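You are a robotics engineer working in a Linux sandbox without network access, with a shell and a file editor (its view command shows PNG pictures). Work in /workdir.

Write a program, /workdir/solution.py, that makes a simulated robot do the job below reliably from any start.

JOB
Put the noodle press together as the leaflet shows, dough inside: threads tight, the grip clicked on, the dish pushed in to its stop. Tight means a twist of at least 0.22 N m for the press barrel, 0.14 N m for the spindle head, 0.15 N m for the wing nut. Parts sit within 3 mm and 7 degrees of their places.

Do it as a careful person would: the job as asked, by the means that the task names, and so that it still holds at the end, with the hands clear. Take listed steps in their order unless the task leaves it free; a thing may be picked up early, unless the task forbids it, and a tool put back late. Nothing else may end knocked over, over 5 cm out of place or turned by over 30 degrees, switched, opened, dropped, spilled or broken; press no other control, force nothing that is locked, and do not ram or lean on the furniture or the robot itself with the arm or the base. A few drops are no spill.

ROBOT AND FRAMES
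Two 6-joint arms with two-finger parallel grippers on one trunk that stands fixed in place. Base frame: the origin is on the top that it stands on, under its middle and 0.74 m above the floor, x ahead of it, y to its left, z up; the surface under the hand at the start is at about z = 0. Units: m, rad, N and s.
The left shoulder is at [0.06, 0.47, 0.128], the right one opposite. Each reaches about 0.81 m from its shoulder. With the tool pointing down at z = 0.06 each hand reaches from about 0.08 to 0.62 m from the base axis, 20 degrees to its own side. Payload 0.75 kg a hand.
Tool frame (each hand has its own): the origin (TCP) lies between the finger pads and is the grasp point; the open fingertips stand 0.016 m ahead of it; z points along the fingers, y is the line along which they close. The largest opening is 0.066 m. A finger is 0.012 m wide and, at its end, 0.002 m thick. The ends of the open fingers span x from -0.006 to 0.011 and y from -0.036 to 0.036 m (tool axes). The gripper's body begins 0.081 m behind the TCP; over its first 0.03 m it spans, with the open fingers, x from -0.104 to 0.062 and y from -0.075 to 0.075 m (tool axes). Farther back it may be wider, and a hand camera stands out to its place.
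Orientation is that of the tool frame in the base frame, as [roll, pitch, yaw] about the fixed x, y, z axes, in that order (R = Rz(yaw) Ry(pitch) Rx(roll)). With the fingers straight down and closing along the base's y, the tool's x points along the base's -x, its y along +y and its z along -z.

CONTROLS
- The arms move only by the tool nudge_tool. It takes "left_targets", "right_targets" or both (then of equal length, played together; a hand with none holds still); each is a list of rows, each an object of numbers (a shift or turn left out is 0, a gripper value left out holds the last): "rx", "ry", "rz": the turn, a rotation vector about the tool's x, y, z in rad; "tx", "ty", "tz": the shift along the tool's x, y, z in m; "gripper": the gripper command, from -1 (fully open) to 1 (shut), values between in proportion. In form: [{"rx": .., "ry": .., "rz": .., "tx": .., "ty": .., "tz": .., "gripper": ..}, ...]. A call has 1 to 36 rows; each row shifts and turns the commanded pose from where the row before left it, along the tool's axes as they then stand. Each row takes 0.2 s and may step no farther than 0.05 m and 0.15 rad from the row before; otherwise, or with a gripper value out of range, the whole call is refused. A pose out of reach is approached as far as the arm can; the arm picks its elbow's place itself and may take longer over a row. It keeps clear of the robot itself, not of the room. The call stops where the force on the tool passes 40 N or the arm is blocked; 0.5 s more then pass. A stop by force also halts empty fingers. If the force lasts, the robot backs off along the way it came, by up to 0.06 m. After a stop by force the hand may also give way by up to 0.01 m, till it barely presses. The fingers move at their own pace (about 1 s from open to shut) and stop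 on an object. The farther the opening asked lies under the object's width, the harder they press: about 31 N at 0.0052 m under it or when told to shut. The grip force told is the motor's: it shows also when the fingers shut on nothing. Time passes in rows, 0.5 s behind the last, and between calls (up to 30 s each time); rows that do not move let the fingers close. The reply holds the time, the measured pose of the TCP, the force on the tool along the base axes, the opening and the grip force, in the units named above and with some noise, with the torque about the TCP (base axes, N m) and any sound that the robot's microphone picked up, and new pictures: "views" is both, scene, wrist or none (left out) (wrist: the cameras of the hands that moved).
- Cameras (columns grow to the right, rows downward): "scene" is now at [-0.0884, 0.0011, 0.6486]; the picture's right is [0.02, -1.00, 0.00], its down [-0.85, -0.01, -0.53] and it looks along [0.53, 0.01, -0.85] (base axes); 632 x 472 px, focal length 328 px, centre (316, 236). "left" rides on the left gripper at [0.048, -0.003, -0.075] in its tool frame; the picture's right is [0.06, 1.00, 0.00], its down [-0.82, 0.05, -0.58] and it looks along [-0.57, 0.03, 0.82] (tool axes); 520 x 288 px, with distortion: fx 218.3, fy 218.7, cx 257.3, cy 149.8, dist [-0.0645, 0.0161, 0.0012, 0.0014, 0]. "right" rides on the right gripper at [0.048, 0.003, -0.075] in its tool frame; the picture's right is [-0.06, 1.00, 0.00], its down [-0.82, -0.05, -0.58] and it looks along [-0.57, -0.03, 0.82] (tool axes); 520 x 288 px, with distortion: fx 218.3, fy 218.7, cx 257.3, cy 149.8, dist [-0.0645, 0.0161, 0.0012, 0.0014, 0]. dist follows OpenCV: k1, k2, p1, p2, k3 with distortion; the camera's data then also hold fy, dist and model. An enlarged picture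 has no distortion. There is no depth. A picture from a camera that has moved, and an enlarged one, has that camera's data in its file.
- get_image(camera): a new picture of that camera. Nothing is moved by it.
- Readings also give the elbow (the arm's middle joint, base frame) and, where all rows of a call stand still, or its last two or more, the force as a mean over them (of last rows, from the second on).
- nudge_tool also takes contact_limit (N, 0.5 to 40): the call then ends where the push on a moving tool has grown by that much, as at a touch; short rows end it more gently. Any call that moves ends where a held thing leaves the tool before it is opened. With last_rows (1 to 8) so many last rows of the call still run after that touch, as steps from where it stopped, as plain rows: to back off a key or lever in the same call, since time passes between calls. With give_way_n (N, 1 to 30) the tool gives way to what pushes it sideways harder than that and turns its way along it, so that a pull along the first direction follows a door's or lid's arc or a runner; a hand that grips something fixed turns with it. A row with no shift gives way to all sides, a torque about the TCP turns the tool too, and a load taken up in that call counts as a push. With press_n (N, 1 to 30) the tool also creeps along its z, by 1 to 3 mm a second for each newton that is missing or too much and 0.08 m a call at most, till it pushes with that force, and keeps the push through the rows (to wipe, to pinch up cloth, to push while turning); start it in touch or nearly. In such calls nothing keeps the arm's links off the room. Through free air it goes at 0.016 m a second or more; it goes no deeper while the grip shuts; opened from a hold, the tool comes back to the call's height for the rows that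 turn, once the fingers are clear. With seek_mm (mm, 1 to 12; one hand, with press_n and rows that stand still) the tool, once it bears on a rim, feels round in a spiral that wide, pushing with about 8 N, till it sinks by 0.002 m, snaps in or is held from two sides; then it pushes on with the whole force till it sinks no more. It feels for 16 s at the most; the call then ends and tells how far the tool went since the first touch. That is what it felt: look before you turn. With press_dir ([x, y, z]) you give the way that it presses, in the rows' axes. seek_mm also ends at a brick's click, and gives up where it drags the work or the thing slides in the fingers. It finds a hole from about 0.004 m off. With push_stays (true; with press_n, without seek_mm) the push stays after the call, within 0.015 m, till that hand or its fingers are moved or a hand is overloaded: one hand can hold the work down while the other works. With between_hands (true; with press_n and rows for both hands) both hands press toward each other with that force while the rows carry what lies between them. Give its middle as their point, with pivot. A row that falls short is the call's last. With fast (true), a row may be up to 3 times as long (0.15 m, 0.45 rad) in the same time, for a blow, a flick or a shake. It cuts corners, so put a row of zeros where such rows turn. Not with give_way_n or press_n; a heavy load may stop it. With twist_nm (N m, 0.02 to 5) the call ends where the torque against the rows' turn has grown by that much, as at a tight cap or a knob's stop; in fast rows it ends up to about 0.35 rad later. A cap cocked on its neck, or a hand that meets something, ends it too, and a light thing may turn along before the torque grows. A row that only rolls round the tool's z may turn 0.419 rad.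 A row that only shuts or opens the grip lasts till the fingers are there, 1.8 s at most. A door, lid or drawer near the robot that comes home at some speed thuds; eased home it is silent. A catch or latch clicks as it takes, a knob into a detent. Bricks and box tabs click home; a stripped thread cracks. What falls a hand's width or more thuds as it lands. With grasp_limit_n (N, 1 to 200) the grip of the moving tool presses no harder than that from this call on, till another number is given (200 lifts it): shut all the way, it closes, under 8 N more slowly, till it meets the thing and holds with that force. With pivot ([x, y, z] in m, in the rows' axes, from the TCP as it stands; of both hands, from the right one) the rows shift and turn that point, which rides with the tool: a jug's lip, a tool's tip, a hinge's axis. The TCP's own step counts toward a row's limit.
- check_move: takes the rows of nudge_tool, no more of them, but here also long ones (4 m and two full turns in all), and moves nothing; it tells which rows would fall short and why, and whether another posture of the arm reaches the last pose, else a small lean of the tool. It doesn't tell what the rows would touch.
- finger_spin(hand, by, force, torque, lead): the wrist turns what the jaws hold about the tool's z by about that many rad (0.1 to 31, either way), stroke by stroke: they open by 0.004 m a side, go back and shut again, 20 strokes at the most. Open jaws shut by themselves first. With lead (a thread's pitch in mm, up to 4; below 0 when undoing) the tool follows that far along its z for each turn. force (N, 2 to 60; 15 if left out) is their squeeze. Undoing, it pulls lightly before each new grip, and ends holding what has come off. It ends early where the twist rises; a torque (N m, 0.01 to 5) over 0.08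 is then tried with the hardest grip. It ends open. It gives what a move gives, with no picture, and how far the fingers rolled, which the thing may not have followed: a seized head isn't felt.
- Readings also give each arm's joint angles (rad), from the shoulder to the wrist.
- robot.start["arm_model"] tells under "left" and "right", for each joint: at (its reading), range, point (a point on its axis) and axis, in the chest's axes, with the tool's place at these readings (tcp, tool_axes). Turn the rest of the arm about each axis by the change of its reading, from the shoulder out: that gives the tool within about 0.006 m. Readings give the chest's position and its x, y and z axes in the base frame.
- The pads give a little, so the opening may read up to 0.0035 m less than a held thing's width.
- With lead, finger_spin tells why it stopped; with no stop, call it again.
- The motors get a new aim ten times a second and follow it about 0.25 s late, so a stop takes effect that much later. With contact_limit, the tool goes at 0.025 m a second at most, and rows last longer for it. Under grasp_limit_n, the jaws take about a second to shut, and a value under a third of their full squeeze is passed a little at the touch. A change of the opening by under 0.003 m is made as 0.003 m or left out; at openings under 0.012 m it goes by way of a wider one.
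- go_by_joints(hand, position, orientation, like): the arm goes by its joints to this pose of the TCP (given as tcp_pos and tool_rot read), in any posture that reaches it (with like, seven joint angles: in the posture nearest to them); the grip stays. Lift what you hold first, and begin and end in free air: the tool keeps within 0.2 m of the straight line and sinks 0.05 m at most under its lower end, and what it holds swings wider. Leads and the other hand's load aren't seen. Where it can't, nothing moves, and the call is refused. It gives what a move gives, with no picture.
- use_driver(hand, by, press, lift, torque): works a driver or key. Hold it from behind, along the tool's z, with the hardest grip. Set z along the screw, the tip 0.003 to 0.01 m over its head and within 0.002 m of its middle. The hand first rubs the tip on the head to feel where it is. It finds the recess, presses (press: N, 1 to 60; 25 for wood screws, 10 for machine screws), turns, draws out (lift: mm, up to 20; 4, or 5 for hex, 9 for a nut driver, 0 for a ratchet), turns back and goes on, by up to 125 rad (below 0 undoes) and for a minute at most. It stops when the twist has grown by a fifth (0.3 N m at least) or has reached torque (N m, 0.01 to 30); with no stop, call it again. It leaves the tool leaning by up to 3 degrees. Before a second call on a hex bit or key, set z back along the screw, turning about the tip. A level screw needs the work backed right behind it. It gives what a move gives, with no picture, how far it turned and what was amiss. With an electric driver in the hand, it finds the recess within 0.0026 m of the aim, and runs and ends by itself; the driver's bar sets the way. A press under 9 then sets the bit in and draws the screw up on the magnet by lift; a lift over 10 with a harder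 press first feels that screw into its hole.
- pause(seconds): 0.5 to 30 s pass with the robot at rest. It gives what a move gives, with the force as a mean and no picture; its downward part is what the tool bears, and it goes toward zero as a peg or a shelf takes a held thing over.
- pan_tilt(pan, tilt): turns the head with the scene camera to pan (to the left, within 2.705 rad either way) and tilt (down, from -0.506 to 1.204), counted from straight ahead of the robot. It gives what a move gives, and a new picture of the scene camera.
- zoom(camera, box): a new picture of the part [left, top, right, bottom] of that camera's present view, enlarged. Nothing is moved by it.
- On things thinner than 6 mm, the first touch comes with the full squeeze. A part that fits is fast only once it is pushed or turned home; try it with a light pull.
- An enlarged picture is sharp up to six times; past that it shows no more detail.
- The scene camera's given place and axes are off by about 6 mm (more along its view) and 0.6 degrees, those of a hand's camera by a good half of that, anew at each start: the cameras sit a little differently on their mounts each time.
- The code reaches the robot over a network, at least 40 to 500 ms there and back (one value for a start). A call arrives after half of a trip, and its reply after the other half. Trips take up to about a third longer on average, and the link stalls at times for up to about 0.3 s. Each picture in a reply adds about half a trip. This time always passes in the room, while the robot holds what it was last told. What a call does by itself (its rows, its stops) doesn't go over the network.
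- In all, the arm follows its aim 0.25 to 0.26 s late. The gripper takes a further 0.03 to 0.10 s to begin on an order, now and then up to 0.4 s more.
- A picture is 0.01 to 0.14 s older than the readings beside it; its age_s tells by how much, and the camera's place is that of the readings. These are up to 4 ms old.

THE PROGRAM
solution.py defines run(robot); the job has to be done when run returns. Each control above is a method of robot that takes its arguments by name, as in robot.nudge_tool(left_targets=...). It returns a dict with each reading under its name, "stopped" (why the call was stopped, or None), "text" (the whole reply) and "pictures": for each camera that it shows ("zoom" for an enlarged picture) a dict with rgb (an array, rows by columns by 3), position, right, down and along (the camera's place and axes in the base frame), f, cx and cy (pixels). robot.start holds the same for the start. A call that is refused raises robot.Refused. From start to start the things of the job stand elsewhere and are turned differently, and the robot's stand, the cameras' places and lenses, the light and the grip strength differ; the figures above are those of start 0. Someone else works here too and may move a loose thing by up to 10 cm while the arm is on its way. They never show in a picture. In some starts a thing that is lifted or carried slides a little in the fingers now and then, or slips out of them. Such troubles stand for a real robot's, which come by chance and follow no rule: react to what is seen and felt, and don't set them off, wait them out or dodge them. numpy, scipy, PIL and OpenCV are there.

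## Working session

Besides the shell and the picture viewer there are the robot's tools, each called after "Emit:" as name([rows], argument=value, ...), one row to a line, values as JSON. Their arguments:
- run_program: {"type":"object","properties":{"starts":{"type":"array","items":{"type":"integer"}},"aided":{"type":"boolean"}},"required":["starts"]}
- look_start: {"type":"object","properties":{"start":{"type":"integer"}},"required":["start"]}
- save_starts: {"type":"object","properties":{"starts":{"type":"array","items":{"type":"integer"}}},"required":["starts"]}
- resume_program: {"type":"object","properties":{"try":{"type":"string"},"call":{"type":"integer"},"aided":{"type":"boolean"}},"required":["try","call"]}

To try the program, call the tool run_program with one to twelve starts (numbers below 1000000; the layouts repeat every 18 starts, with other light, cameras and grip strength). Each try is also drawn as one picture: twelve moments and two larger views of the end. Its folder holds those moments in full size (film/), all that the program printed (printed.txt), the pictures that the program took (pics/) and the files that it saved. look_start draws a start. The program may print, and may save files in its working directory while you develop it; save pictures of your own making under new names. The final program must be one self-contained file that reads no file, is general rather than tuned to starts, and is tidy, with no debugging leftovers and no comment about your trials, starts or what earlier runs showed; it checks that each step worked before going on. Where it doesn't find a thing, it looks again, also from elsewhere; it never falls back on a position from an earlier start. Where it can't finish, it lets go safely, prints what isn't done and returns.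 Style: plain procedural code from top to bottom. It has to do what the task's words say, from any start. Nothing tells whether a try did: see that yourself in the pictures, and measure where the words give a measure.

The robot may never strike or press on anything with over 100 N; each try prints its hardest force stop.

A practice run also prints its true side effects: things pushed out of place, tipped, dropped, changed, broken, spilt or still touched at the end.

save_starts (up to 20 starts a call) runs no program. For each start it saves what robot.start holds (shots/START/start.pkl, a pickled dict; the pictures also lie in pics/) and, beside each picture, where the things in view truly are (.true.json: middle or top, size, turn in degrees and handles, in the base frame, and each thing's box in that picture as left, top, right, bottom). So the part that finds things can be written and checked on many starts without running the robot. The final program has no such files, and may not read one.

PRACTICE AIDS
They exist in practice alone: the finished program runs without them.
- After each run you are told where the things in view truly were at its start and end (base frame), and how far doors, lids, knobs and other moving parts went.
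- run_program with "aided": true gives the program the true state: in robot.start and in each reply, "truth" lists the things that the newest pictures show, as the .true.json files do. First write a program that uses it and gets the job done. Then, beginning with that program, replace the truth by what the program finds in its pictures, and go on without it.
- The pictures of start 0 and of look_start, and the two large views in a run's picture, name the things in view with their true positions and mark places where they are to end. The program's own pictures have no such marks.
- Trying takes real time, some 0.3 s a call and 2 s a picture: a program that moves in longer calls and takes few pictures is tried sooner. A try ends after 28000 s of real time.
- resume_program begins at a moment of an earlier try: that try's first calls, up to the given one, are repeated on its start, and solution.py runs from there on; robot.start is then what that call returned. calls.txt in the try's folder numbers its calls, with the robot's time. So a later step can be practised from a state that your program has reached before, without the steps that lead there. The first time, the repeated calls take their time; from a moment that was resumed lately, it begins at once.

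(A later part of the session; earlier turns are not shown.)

Emit:
run_program(starts=[0])

```text
start 0: the program ran to its end; ended at 39 s after 15 calls; force stops 0; side effects: none; picture: runs/033_start0/film.png
truly, at the start (base frame, m): noodle press stand middle [0.419, -0.041, 0.028], turned -96.0 degrees; noodle die middle [0.396, 0.175, 0.013], turned 13.0 degrees; dough roll middle [0.338, 0.42, 0.027], turned 34.0 degrees; crank middle [0.376, -0.182, 0.025], turned -9.0 degrees; noodle dish middle [0.542, -0.417, 0.01], turned 153.0 degrees; press barrel middle [0.342, 0.291, 0.046], turned 86.0 degrees; spindle head middle [0.434, 0.331, 0.037], turned 147.0 degrees; wing nut middle [0.574, -0.302, 0.009], turned -91.0 degrees; crank grip middle [0.23, -0.18, 0.015], turned 140.0 degrees; beige prep board middle [0.402, 0.286, 0.004], turned -94.0 degrees; blue prep board middle [0.339, -0.323, 0.008], turned -86.0 degrees; noodle press leaflet middle [0.639, -0.028, 0.133], turned -90.0 degrees
truly, at the end (base frame, m): noodle press stand middle [0.419, -0.041, 0.028], turned -96.0 degrees; noodle die middle [0.396, 0.175, 0.013], turned 13.0 degrees; dough roll middle [0.338, 0.42, 0.027], turned 34.0 degrees; crank middle [0.376, -0.182, 0.025], turned -9.0 degrees; noodle dish middle [0.542, -0.417, 0.01], turned 153.0 degrees; press barrel middle [0.342, 0.291, 0.046], turned 86.0 degrees; spindle head middle [0.434, 0.331, 0.037], turned 147.0 degrees; wing nut middle [0.574, -0.302, 0.009], turned -91.0 degrees; crank grip middle [0.23, -0.18, 0.015], turned 140.0 degrees; blue prep board middle [0.339, -0.323, 0.008], turned -86.0 degrees; napkin middle [0.393, 0.553, 0.019], its own corners [[0.388, 0.567, 0.001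], [0.329, 0.482, 0.001], [0.484, 0.516, 0.001], [0.448, 0.68, -0.017]], 23% lying open; beige prep board middle [0.402, 0.286, 0.004], turned -94.0 degrees; noodle press leaflet middle [0.639, -0.028, 0.133], turned -90.0 degrees
180 -0.05 [30, 30, 30, 30, 30, 30, 30, 30, 30, 30, 30, 23, 16, 13, 10, 7, 2, -8, -10]
   right hand would fall short: row 17, 18, 19 (row 17: the arm would meet the robot's body; short by 0.007 m and 0.0 rad; no clear posture reaches the last pose from here)
0 -0.05 [30, 30, 30, 30, 30, 22, 15, 10, 6, 0, -2, -2, -2, -2, -2, -2, -5, -6, -12]
   right hand would fall short: row 17, 18, 19 (row 17: the arm would meet the robot's body; short by 0.006 m and 0.0 rad; no clear posture reaches the last pose from here)
0 -0.09 [30, 30, 30, 30, 30, 30, 30, 30, 30, 30, 30, 30, 30, 26, 20, 18, 12, 5, -5]
   right hand would fall short: row 19 (row 19: the arm would meet the robot's body; short by 0.005 m and 0.0 rad; no clear posture reaches the last pose from here; it does with the tool turned by [0.262, 0.0, 0.0] rad about the base axes)
90 -0.05 [30, 30, 30, 30, 30, 30, 30, 30, 30, 27, 20, 10, 7, 1, -2, -2, -4, -9, -6]
   right hand would fall short: row 15, 16, 17, 18, 19 (row 15: joint 6 at its end (1 is at the shoulder); short by 0.012 m and 0.017 rad; no clear posture reaches the last pose from here)
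180 0.0 [30, 30, 30, 30, 30, 30, 30, 30, 30, 30, 26, 16, 6, -4, -12, -12, -10, -8, -18]
   right hand would fall short: row 16, 17, 18, 19 (row 16: the arm would meet the robot's body; short by 0.004 m and 0.0 rad; no clear posture reaches the last pose from here)
180 -0.11 [30, 30, 30, 30, 30, 30, 30, 30, 30, 30, 30, 30, 30, 30, 30, 25, 15, 12, 6]
   every row is in reach
```

```bash
cd /workdir; ls; wc -l src/*.py dev/*.py; cat src/a_head.py src/b_shape.py
```

```text
data
dev
old
pics
runs
shots
solution.py
src
start0
    85 src/a_head.py
   103 src/b_shape.py
    44 src/c_arm.py
   184 src/d_fit.py
   242 src/e_belief.py
   202 src/f_find.py
   222 src/g_move.py
   301 src/h_hold.py
   430 src/i_steps.py
   125 src/j_run.py
    47 dev/armerr.py
    33 dev/armerr2.py
    18 dev/armerr3.py
    22 dev/base.py
    68 dev/bundle.py
    34 dev/colours.py
    44 dev/dry.py
    56 dev/fingerfit.py
    58 dev/fingerfit2.py
    53 dev/h.py
    45 dev/init0.py
    34 dev/kin0.py
    14 dev/lib.py
    14 dev/look7.py
     8 dev/m.py
    15 dev/mont.py
    64 dev/params.py
    40 dev/quick.py
     7 dev/replay.py
    10 dev/showfit.py
    29 dev/testfind.py
    25 dev/util.py
    36 dev/world.py
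    62 dev/x.py
  2774 total
"""Assembles the noodle press with two arms, guided by 3D models fitted to the pictures."""
import functools

import cv2
import numpy as np
from scipy.spatial import ConvexHull
from scipy.spatial.transform import Rotation

cv2.setNumThreads(1)
MM = 0.001
DEG = np.pi / 180
UP = np.array([0.0, 0.0, 1.0])
RANDOM = np.random.default_rng(0)


# ---------------------------------------------------------------- poses

def turn(vector):
    return cv2.Rodrigues(np.asarray(vector, float))[0]


def turn_of(matrix):
    return Rotation.from_matrix(matrix[:3, :3]).as_rotvec()


def pose(matrix=np.eye(3), place=(0, 0, 0)):
    out = np.zeros((4, 4))
    out[:3, :3], out[:3, 3], out[3, 3] = matrix[:3, :3], place, 1
    return out


def shift(x=0.0, y=0.0, z=0.0):
    return pose(place=(x, y, z))


def about_x(angle):
    return pose(turn([angle, 0, 0]))


def about_y(angle):
    return pose(turn([0, angle, 0]))


def about_z(angle):
    return pose(turn([0, 0, angle]))


def nudged(twist):
    """The pose for a small shift and turn, given as six numbers."""
    return pose(turn(twist[3:]), twist[:3])


def inverse(frame):
    return pose(frame[:3, :3].T, -frame[:3, :3].T @ frame[:3, 3])


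def carry(frame, points):
    return np.asarray(points, float) @ frame[:3, :3].T + frame[:3, 3]


def unit(vector):
    return vector / (np.linalg.norm(vector, axis=-1, keepdims=True) + 1e-12)


def angle_between(a, b):
    return float(np.arccos(np.clip(unit(a) @ unit(b), -1, 1)))


def aligning(a, b):
    """The smallest turn that takes direction a to direction b."""
    return pose(turn(unit(np.cross(a, b)) * angle_between(a, b)))


def yaw_of(frame):
    return float(np.arctan2(frame[1, 0], frame[0, 0]))


def wrap(angle, period=2 * np.pi):
    return (angle + period / 2) % period - period / 2


def gap(a, b):
    """Distance and angle between two poses."""
    return float(np.linalg.norm(a[:3, 3] - b[:3, 3])), float(np.linalg.norm(turn_of(inverse(a) @ b)))


# ---------------------------------------------------------------- shapes, in mm

def circle(radius, z, x=0.0, y=0.0):
    angles = np.linspace(0, 2 * np.pi, 40 if radius > 14 else 20, endpoint=False)
    radius = radius * (1.002 if radius > 14 else 1.008)
    return np.c_[x + radius * np.cos(angles), y + radius * np.sin(angles), np.full(len(angles), z)]


def lathe(*profile, x=0.0):
    return np.vstack([circle(radius, z, x) for radius, z in profile])


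def box(x0, x1, y0, y1, z0, z1):
    return np.array([(x, y, z) for x in (x0, x1) for y in (y0, y1) for z in (z0, z1)], float)


def rounded(corners, z):
    """Outline round four corners (x, y, radius), counterclockwise from the +x +y one."""
    return np.array([(x + r * np.cos(a), y + r * np.sin(a), z) for k, (x, y, r) in enumerate(corners)
                     for a in (k + np.linspace(0, 1, 6)) * np.pi / 2])


def oblong(half_x, half_y, radius, z):
    x, y = half_x - radius, half_y - radius
    return rounded([(x, y, radius), (-x, y, radius), (-x, -y, radius), (x, -y, radius)], z)


def square(half, z):
    return np.array([(half, half, z), (-half, half, z), (-half, -half, z), (half, -half, z)])


def model(solids, marks=()):
    """Edges and convex hulls of (material, points) solids; marks are (outline, facing) on flat faces."""
    edges, hulls = [], []
    for index, (material, points) in enumerate(solids):
        points = points * MM
        hull = ConvexHull(points)
        normals = hull.equations[:, :3]
        for face, neighbours in enumerate(hull.neighbors):
            for corner, other in enumerate(neighbours):
                bend = normals[face] @ normals[other]
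                if other > face and bend < 0.9999:
                    a, b = np.delete(hull.simplices[face], corner)
                    edges.append([*points[a], *points[b], *normals[face], *normals[other], bend < 0.6, index])
        middle = (points.min(0) + points.max(0)) / 2
        hulls.append({"planes": np.unique(hull.equations.round(6), axis=0), "middle": middle, "points": points,
                      "radius": np.linalg.norm(points - middle, axis=1).max(), "material": material})
    for points, facing in marks:
        for a, b in zip(points * MM, np.roll(points, 1, 0) * MM):
            edges.append([*a, *b, 0, 0, facing, 0, 0, facing, True, -1])
    points = np.vstack([hull["points"] for hull in hulls])
    middle = (points.min(0) + points.max(0)) / 2
    return {"edges": np.array(edges), "hulls": hulls, "points": points, "middle": middle,
            "radius": np.linalg.norm(points - middle, axis=1).max()}


def finger_section(x0, x1, y0, y1, z, side):
    return np.array([(x, side * y, z) for x in (x0, x1) for y in (y0, y1)])


def finger(side):
    """A finger with its pad at y = 0; only the outline of its tip is used for fitting."""
    tip, neck = finger_section(-2.2, 7.5, 0.1, 1.3, 16, side), finger_section(-10.7, 14.2, 2.1, 14.2, -15, side)
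    root = finger_section(-24, 25, 4, 28, -50, side)
    shape = model([("black", np.vstack([tip, neck])), ("black", np.vstack([neck, root]))])
    shape["edges"] = shape["edges"][shape["edges"][:, [2, 5]].max(1) > 0]
    return shape


CRANK_PLAN = [(60, 1.2, 8), (-6, 5.8, 5.8), (-6, -5.8, 5.8), (60, -1.2, 8)]
WING = [(6.9, 1.9), (13.2, 4.2), (19.9, 14.1), (18.9, 21), (11, 20.9), (5.3, 11.9)]
SHAPES = {
    "stand": model([("teal", box(-55.8, 100.4, -65.6, 65.6, 0, 8.5)), ("teal", box(-32, 32, -49.9, 49.9, 35.7, 44.7)),
                    ("teal", box(-32, 32, 40.2, 49.9, 8.5, 35.7)), ("teal", box(-32, 32, -49.9, -40.2, 8.5, 35.7)),
                    ("teal", box(-45.4, -39.4, -39.7, 39.7, 8.5, 18.1)), ("grey", lathe((24.5, 44.7), (24.5, 56)))],
                   [(circle(20.1, 56), 1)]),
    "beige": model([("beige", np.vstack([oblong(115, 140, 6, z) for z in (0, 8)]))]),
    "blue": model([("blue", np.vstack([oblong(115, 140, 6, z) for z in (0, 8)])),
                   ("wood", box(-87.5, -52.5, 45.9, 54, 8, 16)), ("wood", box(-87.5, -52.5, 80.9, 88.8, 8, 16))]),
    "leaflet": model([("grey", np.array([(x + back, y, z) for x, z in ((0, 4), (150, 264)) for y in (-210, 210)
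                                         for back in (0, 1)]))]),
    "dish": model([("grey", np.vstack([oblong(60.9, 29.5, 7.7, 0), oblong(65.2, 34.2, 12, 5.7),
                                       oblong(68.2, 37.2, 15, 20)]))], [(oblong(65.4, 34.4, 12.2, 20), 1)]),
    "head": model([("brass", lathe((28.9, 6.1), (28.9, 22.4), (26.2, 24.3))), ("red", lathe((20.5, 0), (20.5, 5.2))),
                   ("brass", lathe((11, 24.3), (11, 29.5))), ("grey", lathe((5.7, 29.5), (5.7, 51.2))),
                   ("grey", lathe((11, 51.2), (11, 54.4))), ("grey", lathe((5, 54.4), (5, 66.5))),
                   ("grey", lathe((2.95, 66.5), (2.95, 80.6), (2, 82)))], [(circle(26.3, 6.1), -1)]),
    "dough": model([("grey", lathe((18.7, 0), (20.3, 2.1), (20.3, 35.9), (18.7, 38)))]),
    "barrel": model([("grey", lathe((28.9, 0), (28.9, 21.4))), ("grey", lathe((25.1, 21.4), (25.1, 74), (24.7, 75)))],
                    [(circle(21.5, 75), 1), (circle(26.4, 0), -1)]),
    "die": model([("brass", lathe((24.1, 3.7), (24.1, 10))), ("brass", lathe((19, 0), (19, 3.7)))]),
    "crank": model([("teal", np.vstack([rounded(CRANK_PLAN, z) for z in (0, 14.6)])),
                    ("grey", lathe((3.8, 14.6), (3.8, 32.5), (2.8, 34), x=57.2))],
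                   [(square(4.4, 14.6), 1), (square(4.4, 0), -1)]),
    "grip": model([("wood", lathe((10.5, 0), (10.5, 21))),
                   ("wood", lathe((10.5, 21), (11.9, 26.1), (10.9, 31.1), (6.5, 34)))], [(circle(5.3, 0), -1)]),
    "nut": model([("brass", lathe((8.4, 0), (8.4, 13)))]
                 + [("brass", np.array([(side * x, y, z) for x, z in WING for y in (-1.6, 1.6)])) for side in (1, -1)],
                 [(circle(3.2, 13), 1), (circle(4.2, 0), -1)]),
}
SQUARE = model([("grey", box(-4, 4, -4, 4, 54.4, 66.6))])
FINGERS = {side: finger(side) for side in (1, -1)}
```

```bash
cd /workdir; cat src/c_arm.py src/d_fit.py src/e_belief.py
```

```text
# ---------------------------------------------------------------- the arms' geometry

SIDE = {"left": 1, "right": -1}
DOWN = about_y(np.pi)
UPPER_ARM, CRANKED, FOREARM, HAND = 0.3059, 0.1974, 0.3, 0.2
JOINT_RANGE = np.array([[-3.05, 3.05], [-1.81, 1.22], [0.03, 3.1], [-3.05, 3.05], [-1.83, 2.19], [-3.05, 3.05]])


def shoulder(hand):
    return np.array([0.06, 0.47 * SIDE[hand], 0.128])


def links_of(hand, joints):
    """The frames of the six joints, each turning about its z, and of the tool."""
    way, flat = -SIDE[hand], about_x(-np.pi / 2)
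    waist = shift(*shoulder(hand)) @ about_z(way * joints[0])
    upper = waist @ about_y(joints[1] + CRANKED)
    elbow = upper @ shift(z=UPPER_ARM) @ about_y(joints[2] - CRANKED)
    forearm = elbow @ shift(z=FOREARM) @ about_z(way * joints[3])
    wrist = forearm @ about_y(joints[4])
    spin = wrist @ about_z(way * joints[5])
    flip = DOWN if way < 0 else np.eye(4)
    return [waist @ flip, upper @ flat, elbow @ flat, forearm @ flip, wrist @ flat, spin @ flip, spin @ shift(z=HAND)]


def forward(hand, joints):
    return links_of(hand, joints)[-1]


def backward(hand, tool):
    """Joint angles for a tool pose, with the wrist bent down; None where it is too far."""
    way = -SIDE[hand]
    x, y, z = tool[:3, 3] - HAND * tool[:3, 2] - shoulder(hand)
    span = np.sqrt(x * x + y * y + z * z)
    if not 0.05 < span < UPPER_ARM + FOREARM:
        return None
    inner = np.arccos((UPPER_ARM ** 2 + span ** 2 - FOREARM ** 2) / (2 * UPPER_ARM * span))
    elbow = np.arccos((span ** 2 - UPPER_ARM ** 2 - FOREARM ** 2) / (2 * UPPER_ARM * FOREARM))
    heading, lift = np.arctan2(y, x), np.arctan2(np.hypot(x, y), z) - inner
    m = (about_z(heading) @ about_y(lift + elbow))[:3, :3].T @ tool[:3, :3]
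    return np.array([way * heading, lift - CRANKED, elbow + CRANKED, way * np.arctan2(m[1, 2], m[0, 2]),
                     np.arccos(np.clip(m[2, 2], -1, 1)), way * np.arctan2(m[2, 1], -m[2, 0])])


# ---------------------------------------------------------------- fitting models to pictures

def make_view(picture):
    axes = np.c_[picture["right"], picture["down"], picture["along"]]
    frame = pose(Rotation.from_matrix(axes).as_matrix(), picture["position"])
    tones = cv2.GaussianBlur(np.sqrt(picture["rgb"].astype(np.float32) + 6), (0, 0), 0.8)
    tones = np.dstack([tones.mean(2), tones[..., 0] - tones[..., 1], tones[..., 2] - tones[..., 1]])
    return {"pose": frame, "f": picture["f"], "centre": np.array([picture["cx"], picture["cy"]]) - 0.5,
            "rgb": picture["rgb"], "tones": tones, "size": np.array(tones.shape[1::-1]), "responses": {}}


def project(view, points):
    local = carry(inverse(view["pose"]), points)
    return view["centre"] + view["f"] * local[..., :2] / np.maximum(local[..., 2:], 1e-3)


def on_plane(view, pixels, z):
    pixels = np.asarray(pixels, float)
    rays = np.concatenate([(pixels - view["centre"]) / view["f"], np.ones_like(pixels[..., :1])], -1)
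    rays = rays @ view["pose"][:3, :3].T
    return view["pose"][:3, 3] + rays * (z - view["pose"][2, 3]) / np.minimum(rays[..., 2:], -1e-3)


def middle_of(body):
    return carry(body["pose"], body["model"]["middle"])


def hidden(eye, points, body, own=None):
    """Which points the body hides from the eye; own tells the hull that each point lies on."""
    back = inverse(body["pose"])
    eye, points = carry(back, eye), carry(back, points)
    rays = points - eye
    lengths = np.linalg.norm(rays, axis=1)
    out = np.zeros(len(points), bool)

    def passing(ball):
        reach = np.clip(rays @ (ball["middle"] - eye) / lengths ** 2, 0, 1)
        return np.linalg.norm(eye + rays * reach[:, None] - ball["middle"], axis=1) < ball["radius"]

    if not passing(body["model"]).any():
        return out
    for index, hull in enumerate(body["model"]["hulls"]):
        near = np.flatnonzero(passing(hull) & ~out & (own != index))
        if len(near):
            normals, offsets = hull["planes"][:, :3], hull["planes"][:, 3] + body.get("skin", 0.15 * MM)
            rate = rays[near] @ normals.T
            cross = -(normals @ eye + offsets) / np.where(np.abs(rate) < 1e-12, 1e-12, rate)
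            enter = np.where(rate < 0, cross, 0).max(1)
            leave = np.where(rate >= 0, cross, 1).min(1)
            out[near] = enter < np.minimum(leave, 1)
    return out


def outline(view, body, others=(), spacing=5.0):
    """Points on the body's visible edges, with their pixels and the edges' normals in the picture."""
    edges = body["model"]["edges"]
    eye = carry(inverse(body["pose"]), view["pose"][:3, 3])
    sight = eye - edges[:, :3]
    first, second = (sight * edges[:, 6:9]).sum(1) > 0, (sight * edges[:, 9:12]).sum(1) > 0
    edges = edges[(first != second) | (first & (edges[:, 12] > 0))]
    start, run = edges[:, :3], edges[:, 3:6] - edges[:, :3]
    sight = start + run / 2 - eye
    lengths = view["f"] * np.linalg.norm(np.cross(run, sight), axis=1) / (sight ** 2).sum(1)
    ends = np.cumsum(np.minimum(lengths, 2000))
    along = np.arange(spacing / 2, ends[-1:].sum(), spacing)
    index = np.searchsorted(ends, along)
    share = 1 - (ends[index] - along) / np.minimum(lengths[index], 2000)
    points = carry(body["pose"], start[index] + run[index] * share[:, None])
    pixels = project(view, points)
    keep = np.flatnonzero(((pixels > 3) & (pixels < view["size"] - 4)).all(1))
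    keep = keep[~hidden(view["pose"][:3, 3], points[keep], body, edges[index[keep], 13])]
    for other in others:
        if other is not body and len(keep):
            keep = keep[~hidden(view["pose"][:3, 3], points[keep], other)]
    points, pixels, index = points[keep], pixels[keep], index[keep]
    tangents = unit(project(view, points + 1e-4 * unit(run[index]) @ body["pose"][:3, :3].T) - pixels)
    return points, pixels, tangents[:, ::-1] * [1, -1]


def edges_across(view, pixels, normals, reach):
    """The strongest few edges on each normal: their offsets in pixels and strengths from 0 to 1."""
    steps = np.arange(-reach - 4, reach + 5, dtype=np.float32)
    lines = pixels[:, None] + steps[None, :, None] * normals[:, None]
    tangents = (normals[:, ::-1] * [1, -1])[:, None]
    profile = sum(cv2.remap(view["tones"], (lines + side * tangents).astype(np.float32), None, cv2.INTER_LINEAR,
                            borderMode=cv2.BORDER_REPLICATE) for side in (-2, 0, 2)) / 3
    slope = np.linalg.norm(profile[:, 2:] - profile[:, :-2], axis=2)
    left, mid, right = slope[:, 2:-4], slope[:, 3:-3], slope[:, 4:-2]
    sharp = mid - 0.7 * np.minimum(slope[:, :-6], slope[:, 6:])
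    strength = np.where((mid >= left) & (mid > right), sharp ** 2 / (sharp ** 2 + 0.35 ** 2), 0)
    offsets = steps[4:-4] + (left - right) / np.minimum(2 * (left - 2 * mid + right), -1e-6)
    best = np.argsort(-strength, axis=1)[:, :4]
    return np.take_along_axis(offsets, best, 1), np.take_along_axis(strength, best, 1)


def agreement(view, body, others=()):
    """The share of the body's visible edges that the picture shows, and their length in pixels."""
    _, pixels, normals = outline(view, body, others, 4.0)
    if len(pixels) < 6:
        return 0.0, 0.0
    offsets, strengths = edges_across(view, pixels, normals, 3)
    return float((strengths * np.exp(-0.5 * (offsets / 1.2) ** 2)).max(1).mean()), len(pixels) * 4.0


def displaced(bodies, twists):
    """Copies of the bodies, each shifted and turned about its middle by its six numbers (base axes)."""
    return [{**body, "pose": shift(*middle_of(body)) @ nudged(twist) @ shift(*-middle_of(body)) @ body["pose"]}
            for body, twist in zip(bodies, twists.reshape(-1, 6))]


def edge_points(view, bodies, others, spacing):
    """The bodies' edge pixels, their normals, and how the pixels move with the bodies' twists."""
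    pixels, normals, motions = [], [], []
    for index, body in enumerate(bodies):
        points, where, across = outline(view, body, [*bodies, *others], spacing)
        local = carry(inverse(view["pose"]), points)
        slopes = view["pose"][:3, :2].T - (local[:, :2] / local[:, 2:])[..., None] * view["pose"][:3, 2]
        slopes = slopes * view["f"] / local[:, 2, None, None]
        motion = np.zeros((len(points), 2, 6 * len(bodies)))
        motion[..., 6 * index:6 * index + 6] = np.dstack([slopes, np.cross((points - middle_of(body))[:, None], slopes)])
        pixels.append(where), normals.append(across), motions.append(motion)
    return np.vstack(pixels), np.vstack(normals), np.vstack(motions)


def responses(view, cell):
    """For eight directions, how well an edge of that direction suits each cell of the picture."""
    if cell not in view["responses"]:
        tones = cv2.resize(view["tones"], None, fx=1 / cell, fy=1 / cell, interpolation=cv2.INTER_AREA)
        dx, dy = cv2.Sobel(tones, -1, 1, 0) / 4, cv2.Sobel(tones, -1, 0, 1) / 4
        xx, xy, yy = (dx * dx).sum(2), (dx * dy).sum(2), (dy * dy).sum(2)
        maps = [np.maximum((xx - yy) * np.cos(a) + 2 * xy * np.sin(a), 0) ** 2 / (xx + yy + 1e-6) / (xx + yy + 0.25)
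                for a in np.arange(8) * np.pi / 4]
        maps = np.array([cv2.GaussianBlur(cv2.dilate(m.astype(np.float32), np.ones((3, 3))), (0, 0), 0.9) for m in maps])
        view["responses"][cell] = np.pad(maps - 0.5 * maps.mean(0), ((0, 0), (1, 1), (1, 1)))
    return view["responses"][cell]


def guesses(view, bodies, prior, others=(), count=2400):
    """Twists drawn from the prior that lay the bodies' edges best on the picture's: (score, twists), best first."""
    pixels, normals, motions = edge_points(view, bodies, others, 6.0)
    keep = RANDOM.permutation(len(pixels))[:140]
    root = np.linalg.cholesky(prior)
    pixels, normals, modes = pixels[keep], normals[keep], motions[keep] @ root
    sway = np.sqrt((modes ** 2).sum() / max(2 * len(keep), 1))
    if sway < 2.5:
        return [(0.0, np.zeros(len(prior)))]
    cell = 1 if sway < 7 else 2 if sway < 25 else 3
    maps = responses(view, cell)
    directions = np.round(np.arctan2(normals[:, 1], normals[:, 0]) / np.pi * 8).astype(int) % 8
    draws = np.vstack([np.zeros(len(prior)), 1.2 * RANDOM.standard_normal((count, len(prior)))])
    for scatter in (0.3, 0.15, 0):
        moved = (modes.reshape(-1, len(prior)) @ draws.T).reshape(len(pixels), 2, -1)
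        cells = ((pixels[..., None] + moved + 0.5) / cell + 1).astype(int)
        scores = maps[directions[:, None], cells[:, 1].clip(0, maps.shape[1] - 1),
                      cells[:, 0].clip(0, maps.shape[2] - 1)].mean(0)
        best = []
        for index in np.argsort(-scores)[:60]:
            if len(best) < 4 and all(np.abs(moved[..., index] - moved[..., k]).mean() > 2 * cell for k in best):
                best.append(index)
        if scatter:
            around = np.repeat(draws[best], count // 8, 0)
            draws = np.vstack([draws[best], around + scatter * RANDOM.standard_normal(around.shape)])
    return [(float(scores[index]), root @ draws[index]) for index in best]


def fit(view, bodies, prior, twists, others=(), reaches=(8, 5, 3)):
    """From a guess on, finds the twists that lay the bodies' edges on the picture's, and their covariance."""
    root = np.linalg.cholesky(prior)
    moved, system = np.linalg.solve(root, twists), np.eye(len(prior))
    for reach in reaches:
        pixels, normals, motions = edge_points(view, displaced(bodies, root @ moved), others, 5.0)
        if len(pixels) < 6:
            break
        rows, step = (normals[..., None] * motions).sum(1) @ root, np.zeros(len(prior))
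        offsets, strengths = edges_across(view, pixels, normals, reach)
        for width in np.geomspace(0.6 * reach, max(0.2 * reach, 0.7), 6):
            weights = strengths * np.exp(-0.5 * ((offsets - (rows @ step)[:, None]) / width) ** 2)
            total = weights.sum(1) + 1e-9
            trust = total / (total + 0.3) / (width ** 2 + 1.5)
            system = (rows.T * trust) @ rows + np.eye(len(prior))
            step = np.linalg.solve(system, rows.T @ (trust * (weights * offsets).sum(1) / total) - moved)
        moved = moved + step
    return root @ moved, root @ np.linalg.solve(system, root.T)


# ---------------------------------------------------------------- what the robot believes
# One Kalman filter holds the errors of the three cameras and two arms, and the poses of all things.
# An arm's errors: joint offsets (6), base shift (3), a slack that changes with posture (6), camera mount (6).

SLOTS = {"scene": slice(0, 6), "left": slice(6, 27), "right": slice(27, 48),
         **{name: slice(48 + 6 * k, 54 + 6 * k) for k, name in enumerate(SHAPES)}}
SIZE = 48 + 6 * len(SHAPES)
errors, cov = np.zeros(SIZE), np.zeros((SIZE, SIZE))
link, arms, lenses, things = {}, {"left": {}, "right": {}}, {}, {}


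class Setback(Exception):
    """A step did not go as planned; the robot looks again and starts it anew."""


def spread(shifts, turns):
    return np.r_[np.broadcast_to(shifts, 3) * MM, np.broadcast_to(turns, 3) * DEG]


def tool_of(reply, hand):
    return pose(Rotation.from_euler("xyz", reply[hand + "_tool_rot"]).as_matrix(), reply[hand + "_tcp_pos"])


def note_posture(hand, tool):
    joints = backward(hand, tool)
    joints = arms[hand]["joints"] if joints is None else joints
    change = np.linalg.norm(joints - arms[hand]["joints"])
    arms[hand]["joints"] = joints
    if change > 0.002:
        keep, slack = np.exp(-0.02 - change), np.arange(SIZE)[SLOTS[hand]][9:15]
        errors[slack] *= keep
        cov[slack] *= keep
        cov[:, slack] *= keep
        cov[slack, slack] += (1 - keep ** 2) * spread(0.9, 0.25) ** 2


def call(control, **arguments):
    """Uses a control of the robot and takes note of the readings."""
    try:
        reply = getattr(link["robot"], control)(**arguments)
    except link["robot"].Refused as refusal:
        raise Setback(f"{control} was refused: {refusal}") from None
    for hand in SIDE:
        if hand + "_tcp_pos" in reply:
            note_posture(hand, tool_of(reply, hand))
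            arms[hand]["width"] = reply[hand + "_width"]
    return reply


def begin(robot):
    link["robot"] = robot
    for camera, picture in robot.start["pictures"].items():
        view = make_view(picture)
        lenses[camera] = {key: view[key] for key in ("pose", "f", "centre", "size")}
    for hand in SIDE:
        tool = tool_of(robot.start, hand)
        arms[hand].update(joints=backward(hand, tool), aim=backward(hand, tool), width=robot.start[hand + "_width"],
                          mount=inverse(tool) @ lenses[hand]["pose"])
    arm = np.r_[np.array([1, 0.5, 0.6, 2.8, 2.8, 2.8]) * DEG, np.array([9, 6, 3]) * MM,
                spread(0.9, 0.25), spread([2.5, 2, 4], 0.4)]
    cov[:48, :48] = np.diag(np.r_[spread([5, 5, 8], 0.6), arm, arm] ** 2)


def twist_slopes(frame):
    """Turns a twist in the frame's axes into one about the base's origin."""
    axes = frame[:3, :3]
    return np.block([[axes, np.cross(frame[:3, 3], axes.T).T], [np.zeros((3, 3)), axes]])


def frame_of(name):
    """The true pose of a tool or a thing, and the twist that each error adds to it."""
    if name in SIDE:
        own, slopes = errors[SLOTS[name]], np.zeros((6, SIZE))
        links = [shift(*own[6:9]) @ frame for frame in links_of(name, arms[name]["joints"] + own[:6])]
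        tool = links[6] @ nudged(own[9:15])
        axes = [np.r_[np.cross(frame[:3, 3], frame[:3, 2]), frame[:3, 2]] for frame in links[:6]]
        slopes[:, SLOTS[name]] = np.c_[np.transpose(axes), np.eye(6, 3), twist_slopes(tool), np.zeros((6, 6))]
        return tool, slopes
    parent, slopes = frame_of(things[name]["on"]) if things[name]["on"] else (np.eye(4), np.zeros((6, SIZE)))
    frame = parent @ things[name]["local"]
    slopes[:, SLOTS[name]] = twist_slopes(pose(parent, carry(frame, SHAPES[name]["middle"])))
    return frame, slopes


def pose_of(name):
    if name in SIDE:
        return frame_of(name)[0]
    on, local = things[name]["on"], things[name]["local"]
    return pose_of(on) @ local if on else local.copy()


def camera_of(camera):
    if camera in SIDE:
        tool, slopes = frame_of(camera)
        frame = tool @ arms[camera]["mount"]
    else:
        frame, slopes = lenses[camera]["pose"], np.zeros((6, SIZE))
    mount = slice(SLOTS[camera].stop - 6, SLOTS[camera].stop)
    frame = frame @ nudged(errors[mount])
    slopes[:, mount] = twist_slopes(frame)
    return frame, slopes


def believe(name, frame, on, shifts, turns):
    """Takes the thing to be at this pose, riding on a hand, another thing or None, within mm and degrees."""
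    things[name] = {"on": on, "local": inverse(pose_of(on)) @ frame if on else frame}
    cov[SLOTS[name]], cov[:, SLOTS[name]] = 0, 0
    doubt(name, shifts, turns)


def doubt(name, shifts, turns):
    cov[SLOTS[name], SLOTS[name]] += np.diag(spread(shifts, turns) ** 2)


def supposing(poses, question, *arguments):
    """The answer to the question if the things had these poses; a pose of None takes the thing away."""
    present = dict(things)
    for name, frame in poses.items():
        things[name] = {"on": None, "local": frame}
        if frame is None:
            del things[name]
    try:
        return question(*arguments)
    finally:
        things.clear()
        things.update(present)


def body_of(name):
    frame, slopes = frame_of(name)
    return {"name": name, "model": SHAPES[name], "pose": frame, "slopes": slopes}


def fingers_of(hand):
    tool, slopes = frame_of(hand)
    return [{"name": "finger", "model": FINGERS[side], "pose": tool @ shift(y=side * arms[hand]["width"] / 2),
             "slopes": slopes} for side in FINGERS]


def carrier_of(name):
    """The hand that carries the thing, or None."""
    on = things[name]["on"]
    return carrier_of(on) if on in things else on


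def snapshot(camera, points=None):
    """A picture enlarged to the points, or of the whole view."""
    lens = {**lenses[camera], "pose": camera_of(camera)[0]}
    middle, share = lens["size"] / 2, 1.0
    if points is not None:
        pixels = project(lens, points).clip(0, lens["size"])
        middle = (pixels.min(0) + pixels.max(0)) / 2
        share = np.clip(((np.ptp(pixels, axis=0) + 12) / lens["size"]).max(), 1 / 3.2 if camera in SIDE else 1 / 6, 1)
    half = lens["size"] * share / 2
    middle = middle.clip(half, lens["size"] - half)
    window = [int(round(value)) for value in (*(middle - half), *(middle + half))]
    view = make_view(call("zoom", camera=camera, box=window)["pictures"]["zoom"])
    if camera in SIDE:
        note_posture(camera, view["pose"] @ inverse(arms[camera]["mount"]))
    else:
        lenses[camera]["pose"] = view["pose"]
    return {**view, "camera": camera, "pose": camera_of(camera)[0]}


def occluders(view):
    return [body_of(name) for name in things] + (fingers_of(view["camera"]) if view["camera"] in SIDE else [])


def expectation(view, bodies):
    """How the bodies' twists before the camera follow the errors, and the covariance of those twists."""
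    eye, own = camera_of(view["camera"])
    slopes, noise = [], np.zeros((6 * len(bodies),) * 2)
    for k, body in enumerate(bodies):
        middle, radius = middle_of(body), body["model"]["radius"]
        slopes.append(twist_slopes(shift(*-middle)) @ (body["slopes"] - own))
        ray = middle - eye[:3, 3]
        blur = (0.3 if body["name"] == "finger" else 0.12) * MM + 0.2 * np.linalg.norm(ray) / view["f"]
        noise[6 * k:6 * k + 3, 6 * k:6 * k + 3] = blur ** 2 * (np.eye(3) + np.outer(ray, ray) / (1.5 * radius) ** 2)
        noise[6 * k + 3:6 * k + 6, 6 * k + 3:6 * k + 6] = (blur / radius) ** 2 * np.eye(3)
    slopes = np.vstack(slopes)
    return slopes, slopes @ cov @ slopes.T + noise


def learn(slopes, prior, twists, posterior):
    gain = np.linalg.solve(prior, slopes @ cov).T
    change = gain @ twists
    cov[:] -= gain @ (prior - posterior) @ gain.T
    cov[:] = (cov + cov.T) / 2
    errors[:48] += change[:48]
    for name, thing in things.items():
        thing["local"] = displaced([{"model": SHAPES[name], "pose": thing["local"]}], change[SLOTS[name]])[0]["pose"]


def observe(view, bodies):
    """Fits the bodies to the picture and learns from those that it shows; returns their agreements by name."""
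    view["pose"] = camera_of(view["camera"])[0]
    others = occluders(view)
    bodies = [body for body in bodies if len(outline(view, body, [other for other in others
                                                                   if other["name"] != body["name"]], 8.0)[0]) > 7]
    if not bodies:
        return {}
    others = [other for other in others if all(other["name"] != body["name"] for body in bodies)]
    slopes, prior = expectation(view, bodies)
    results = []
    for _, guess in guesses(view, bodies, prior, others)[:3]:
        twists, posterior = fit(view, bodies, prior, guess, others)
        moved = displaced(bodies, twists)
        shares, lengths = np.transpose([agreement(view, body, [*moved, *others]) for body in moved])
        merit = shares @ lengths / max(lengths.sum(), 1) - 0.001 * twists @ np.linalg.solve(prior, twists)
        results.append((merit, shares, twists, posterior))
        if merit > 0.72:
            break
    _, shares, twists, posterior = max(results, key=lambda result: result[0])
    shown = shares > 0.45
    if not shown.any():
        return {}
    if not shown.all():
        bodies, rows = [body for body, good in zip(bodies, shown) if good], np.repeat(shown, 6)
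        slopes, prior = slopes[rows], prior[np.ix_(rows, rows)]
        twists, posterior = fit(view, bodies, prior, twists[rows], others, (5, 3))
    learn(slopes, prior, twists, posterior)
    return {body["name"]: share for body, share in zip(bodies, shares[shown])}


def look(camera, points=None):
    """Takes a picture and learns from all that it shows; returns the agreements of the things seen."""
    view, seen = snapshot(camera, points), {}
    if camera in SIDE:
        observe(view, fingers_of(camera))
    for name in things:
        if things[name]["on"] is None:
            doubt(name, [0.1, 0.1, 0], [0, 0, 0.05])
    for carrier in (*SIDE, None):
        seen |= observe(view, [body_of(name) for name in things if carrier_of(name) == carrier and name != "leaflet"])
    return seen


def points_of(name, margin=0.0):
    points = carry(pose_of(name), SHAPES[name]["points"])
    return points + margin * unit(points - points.mean(0))
```

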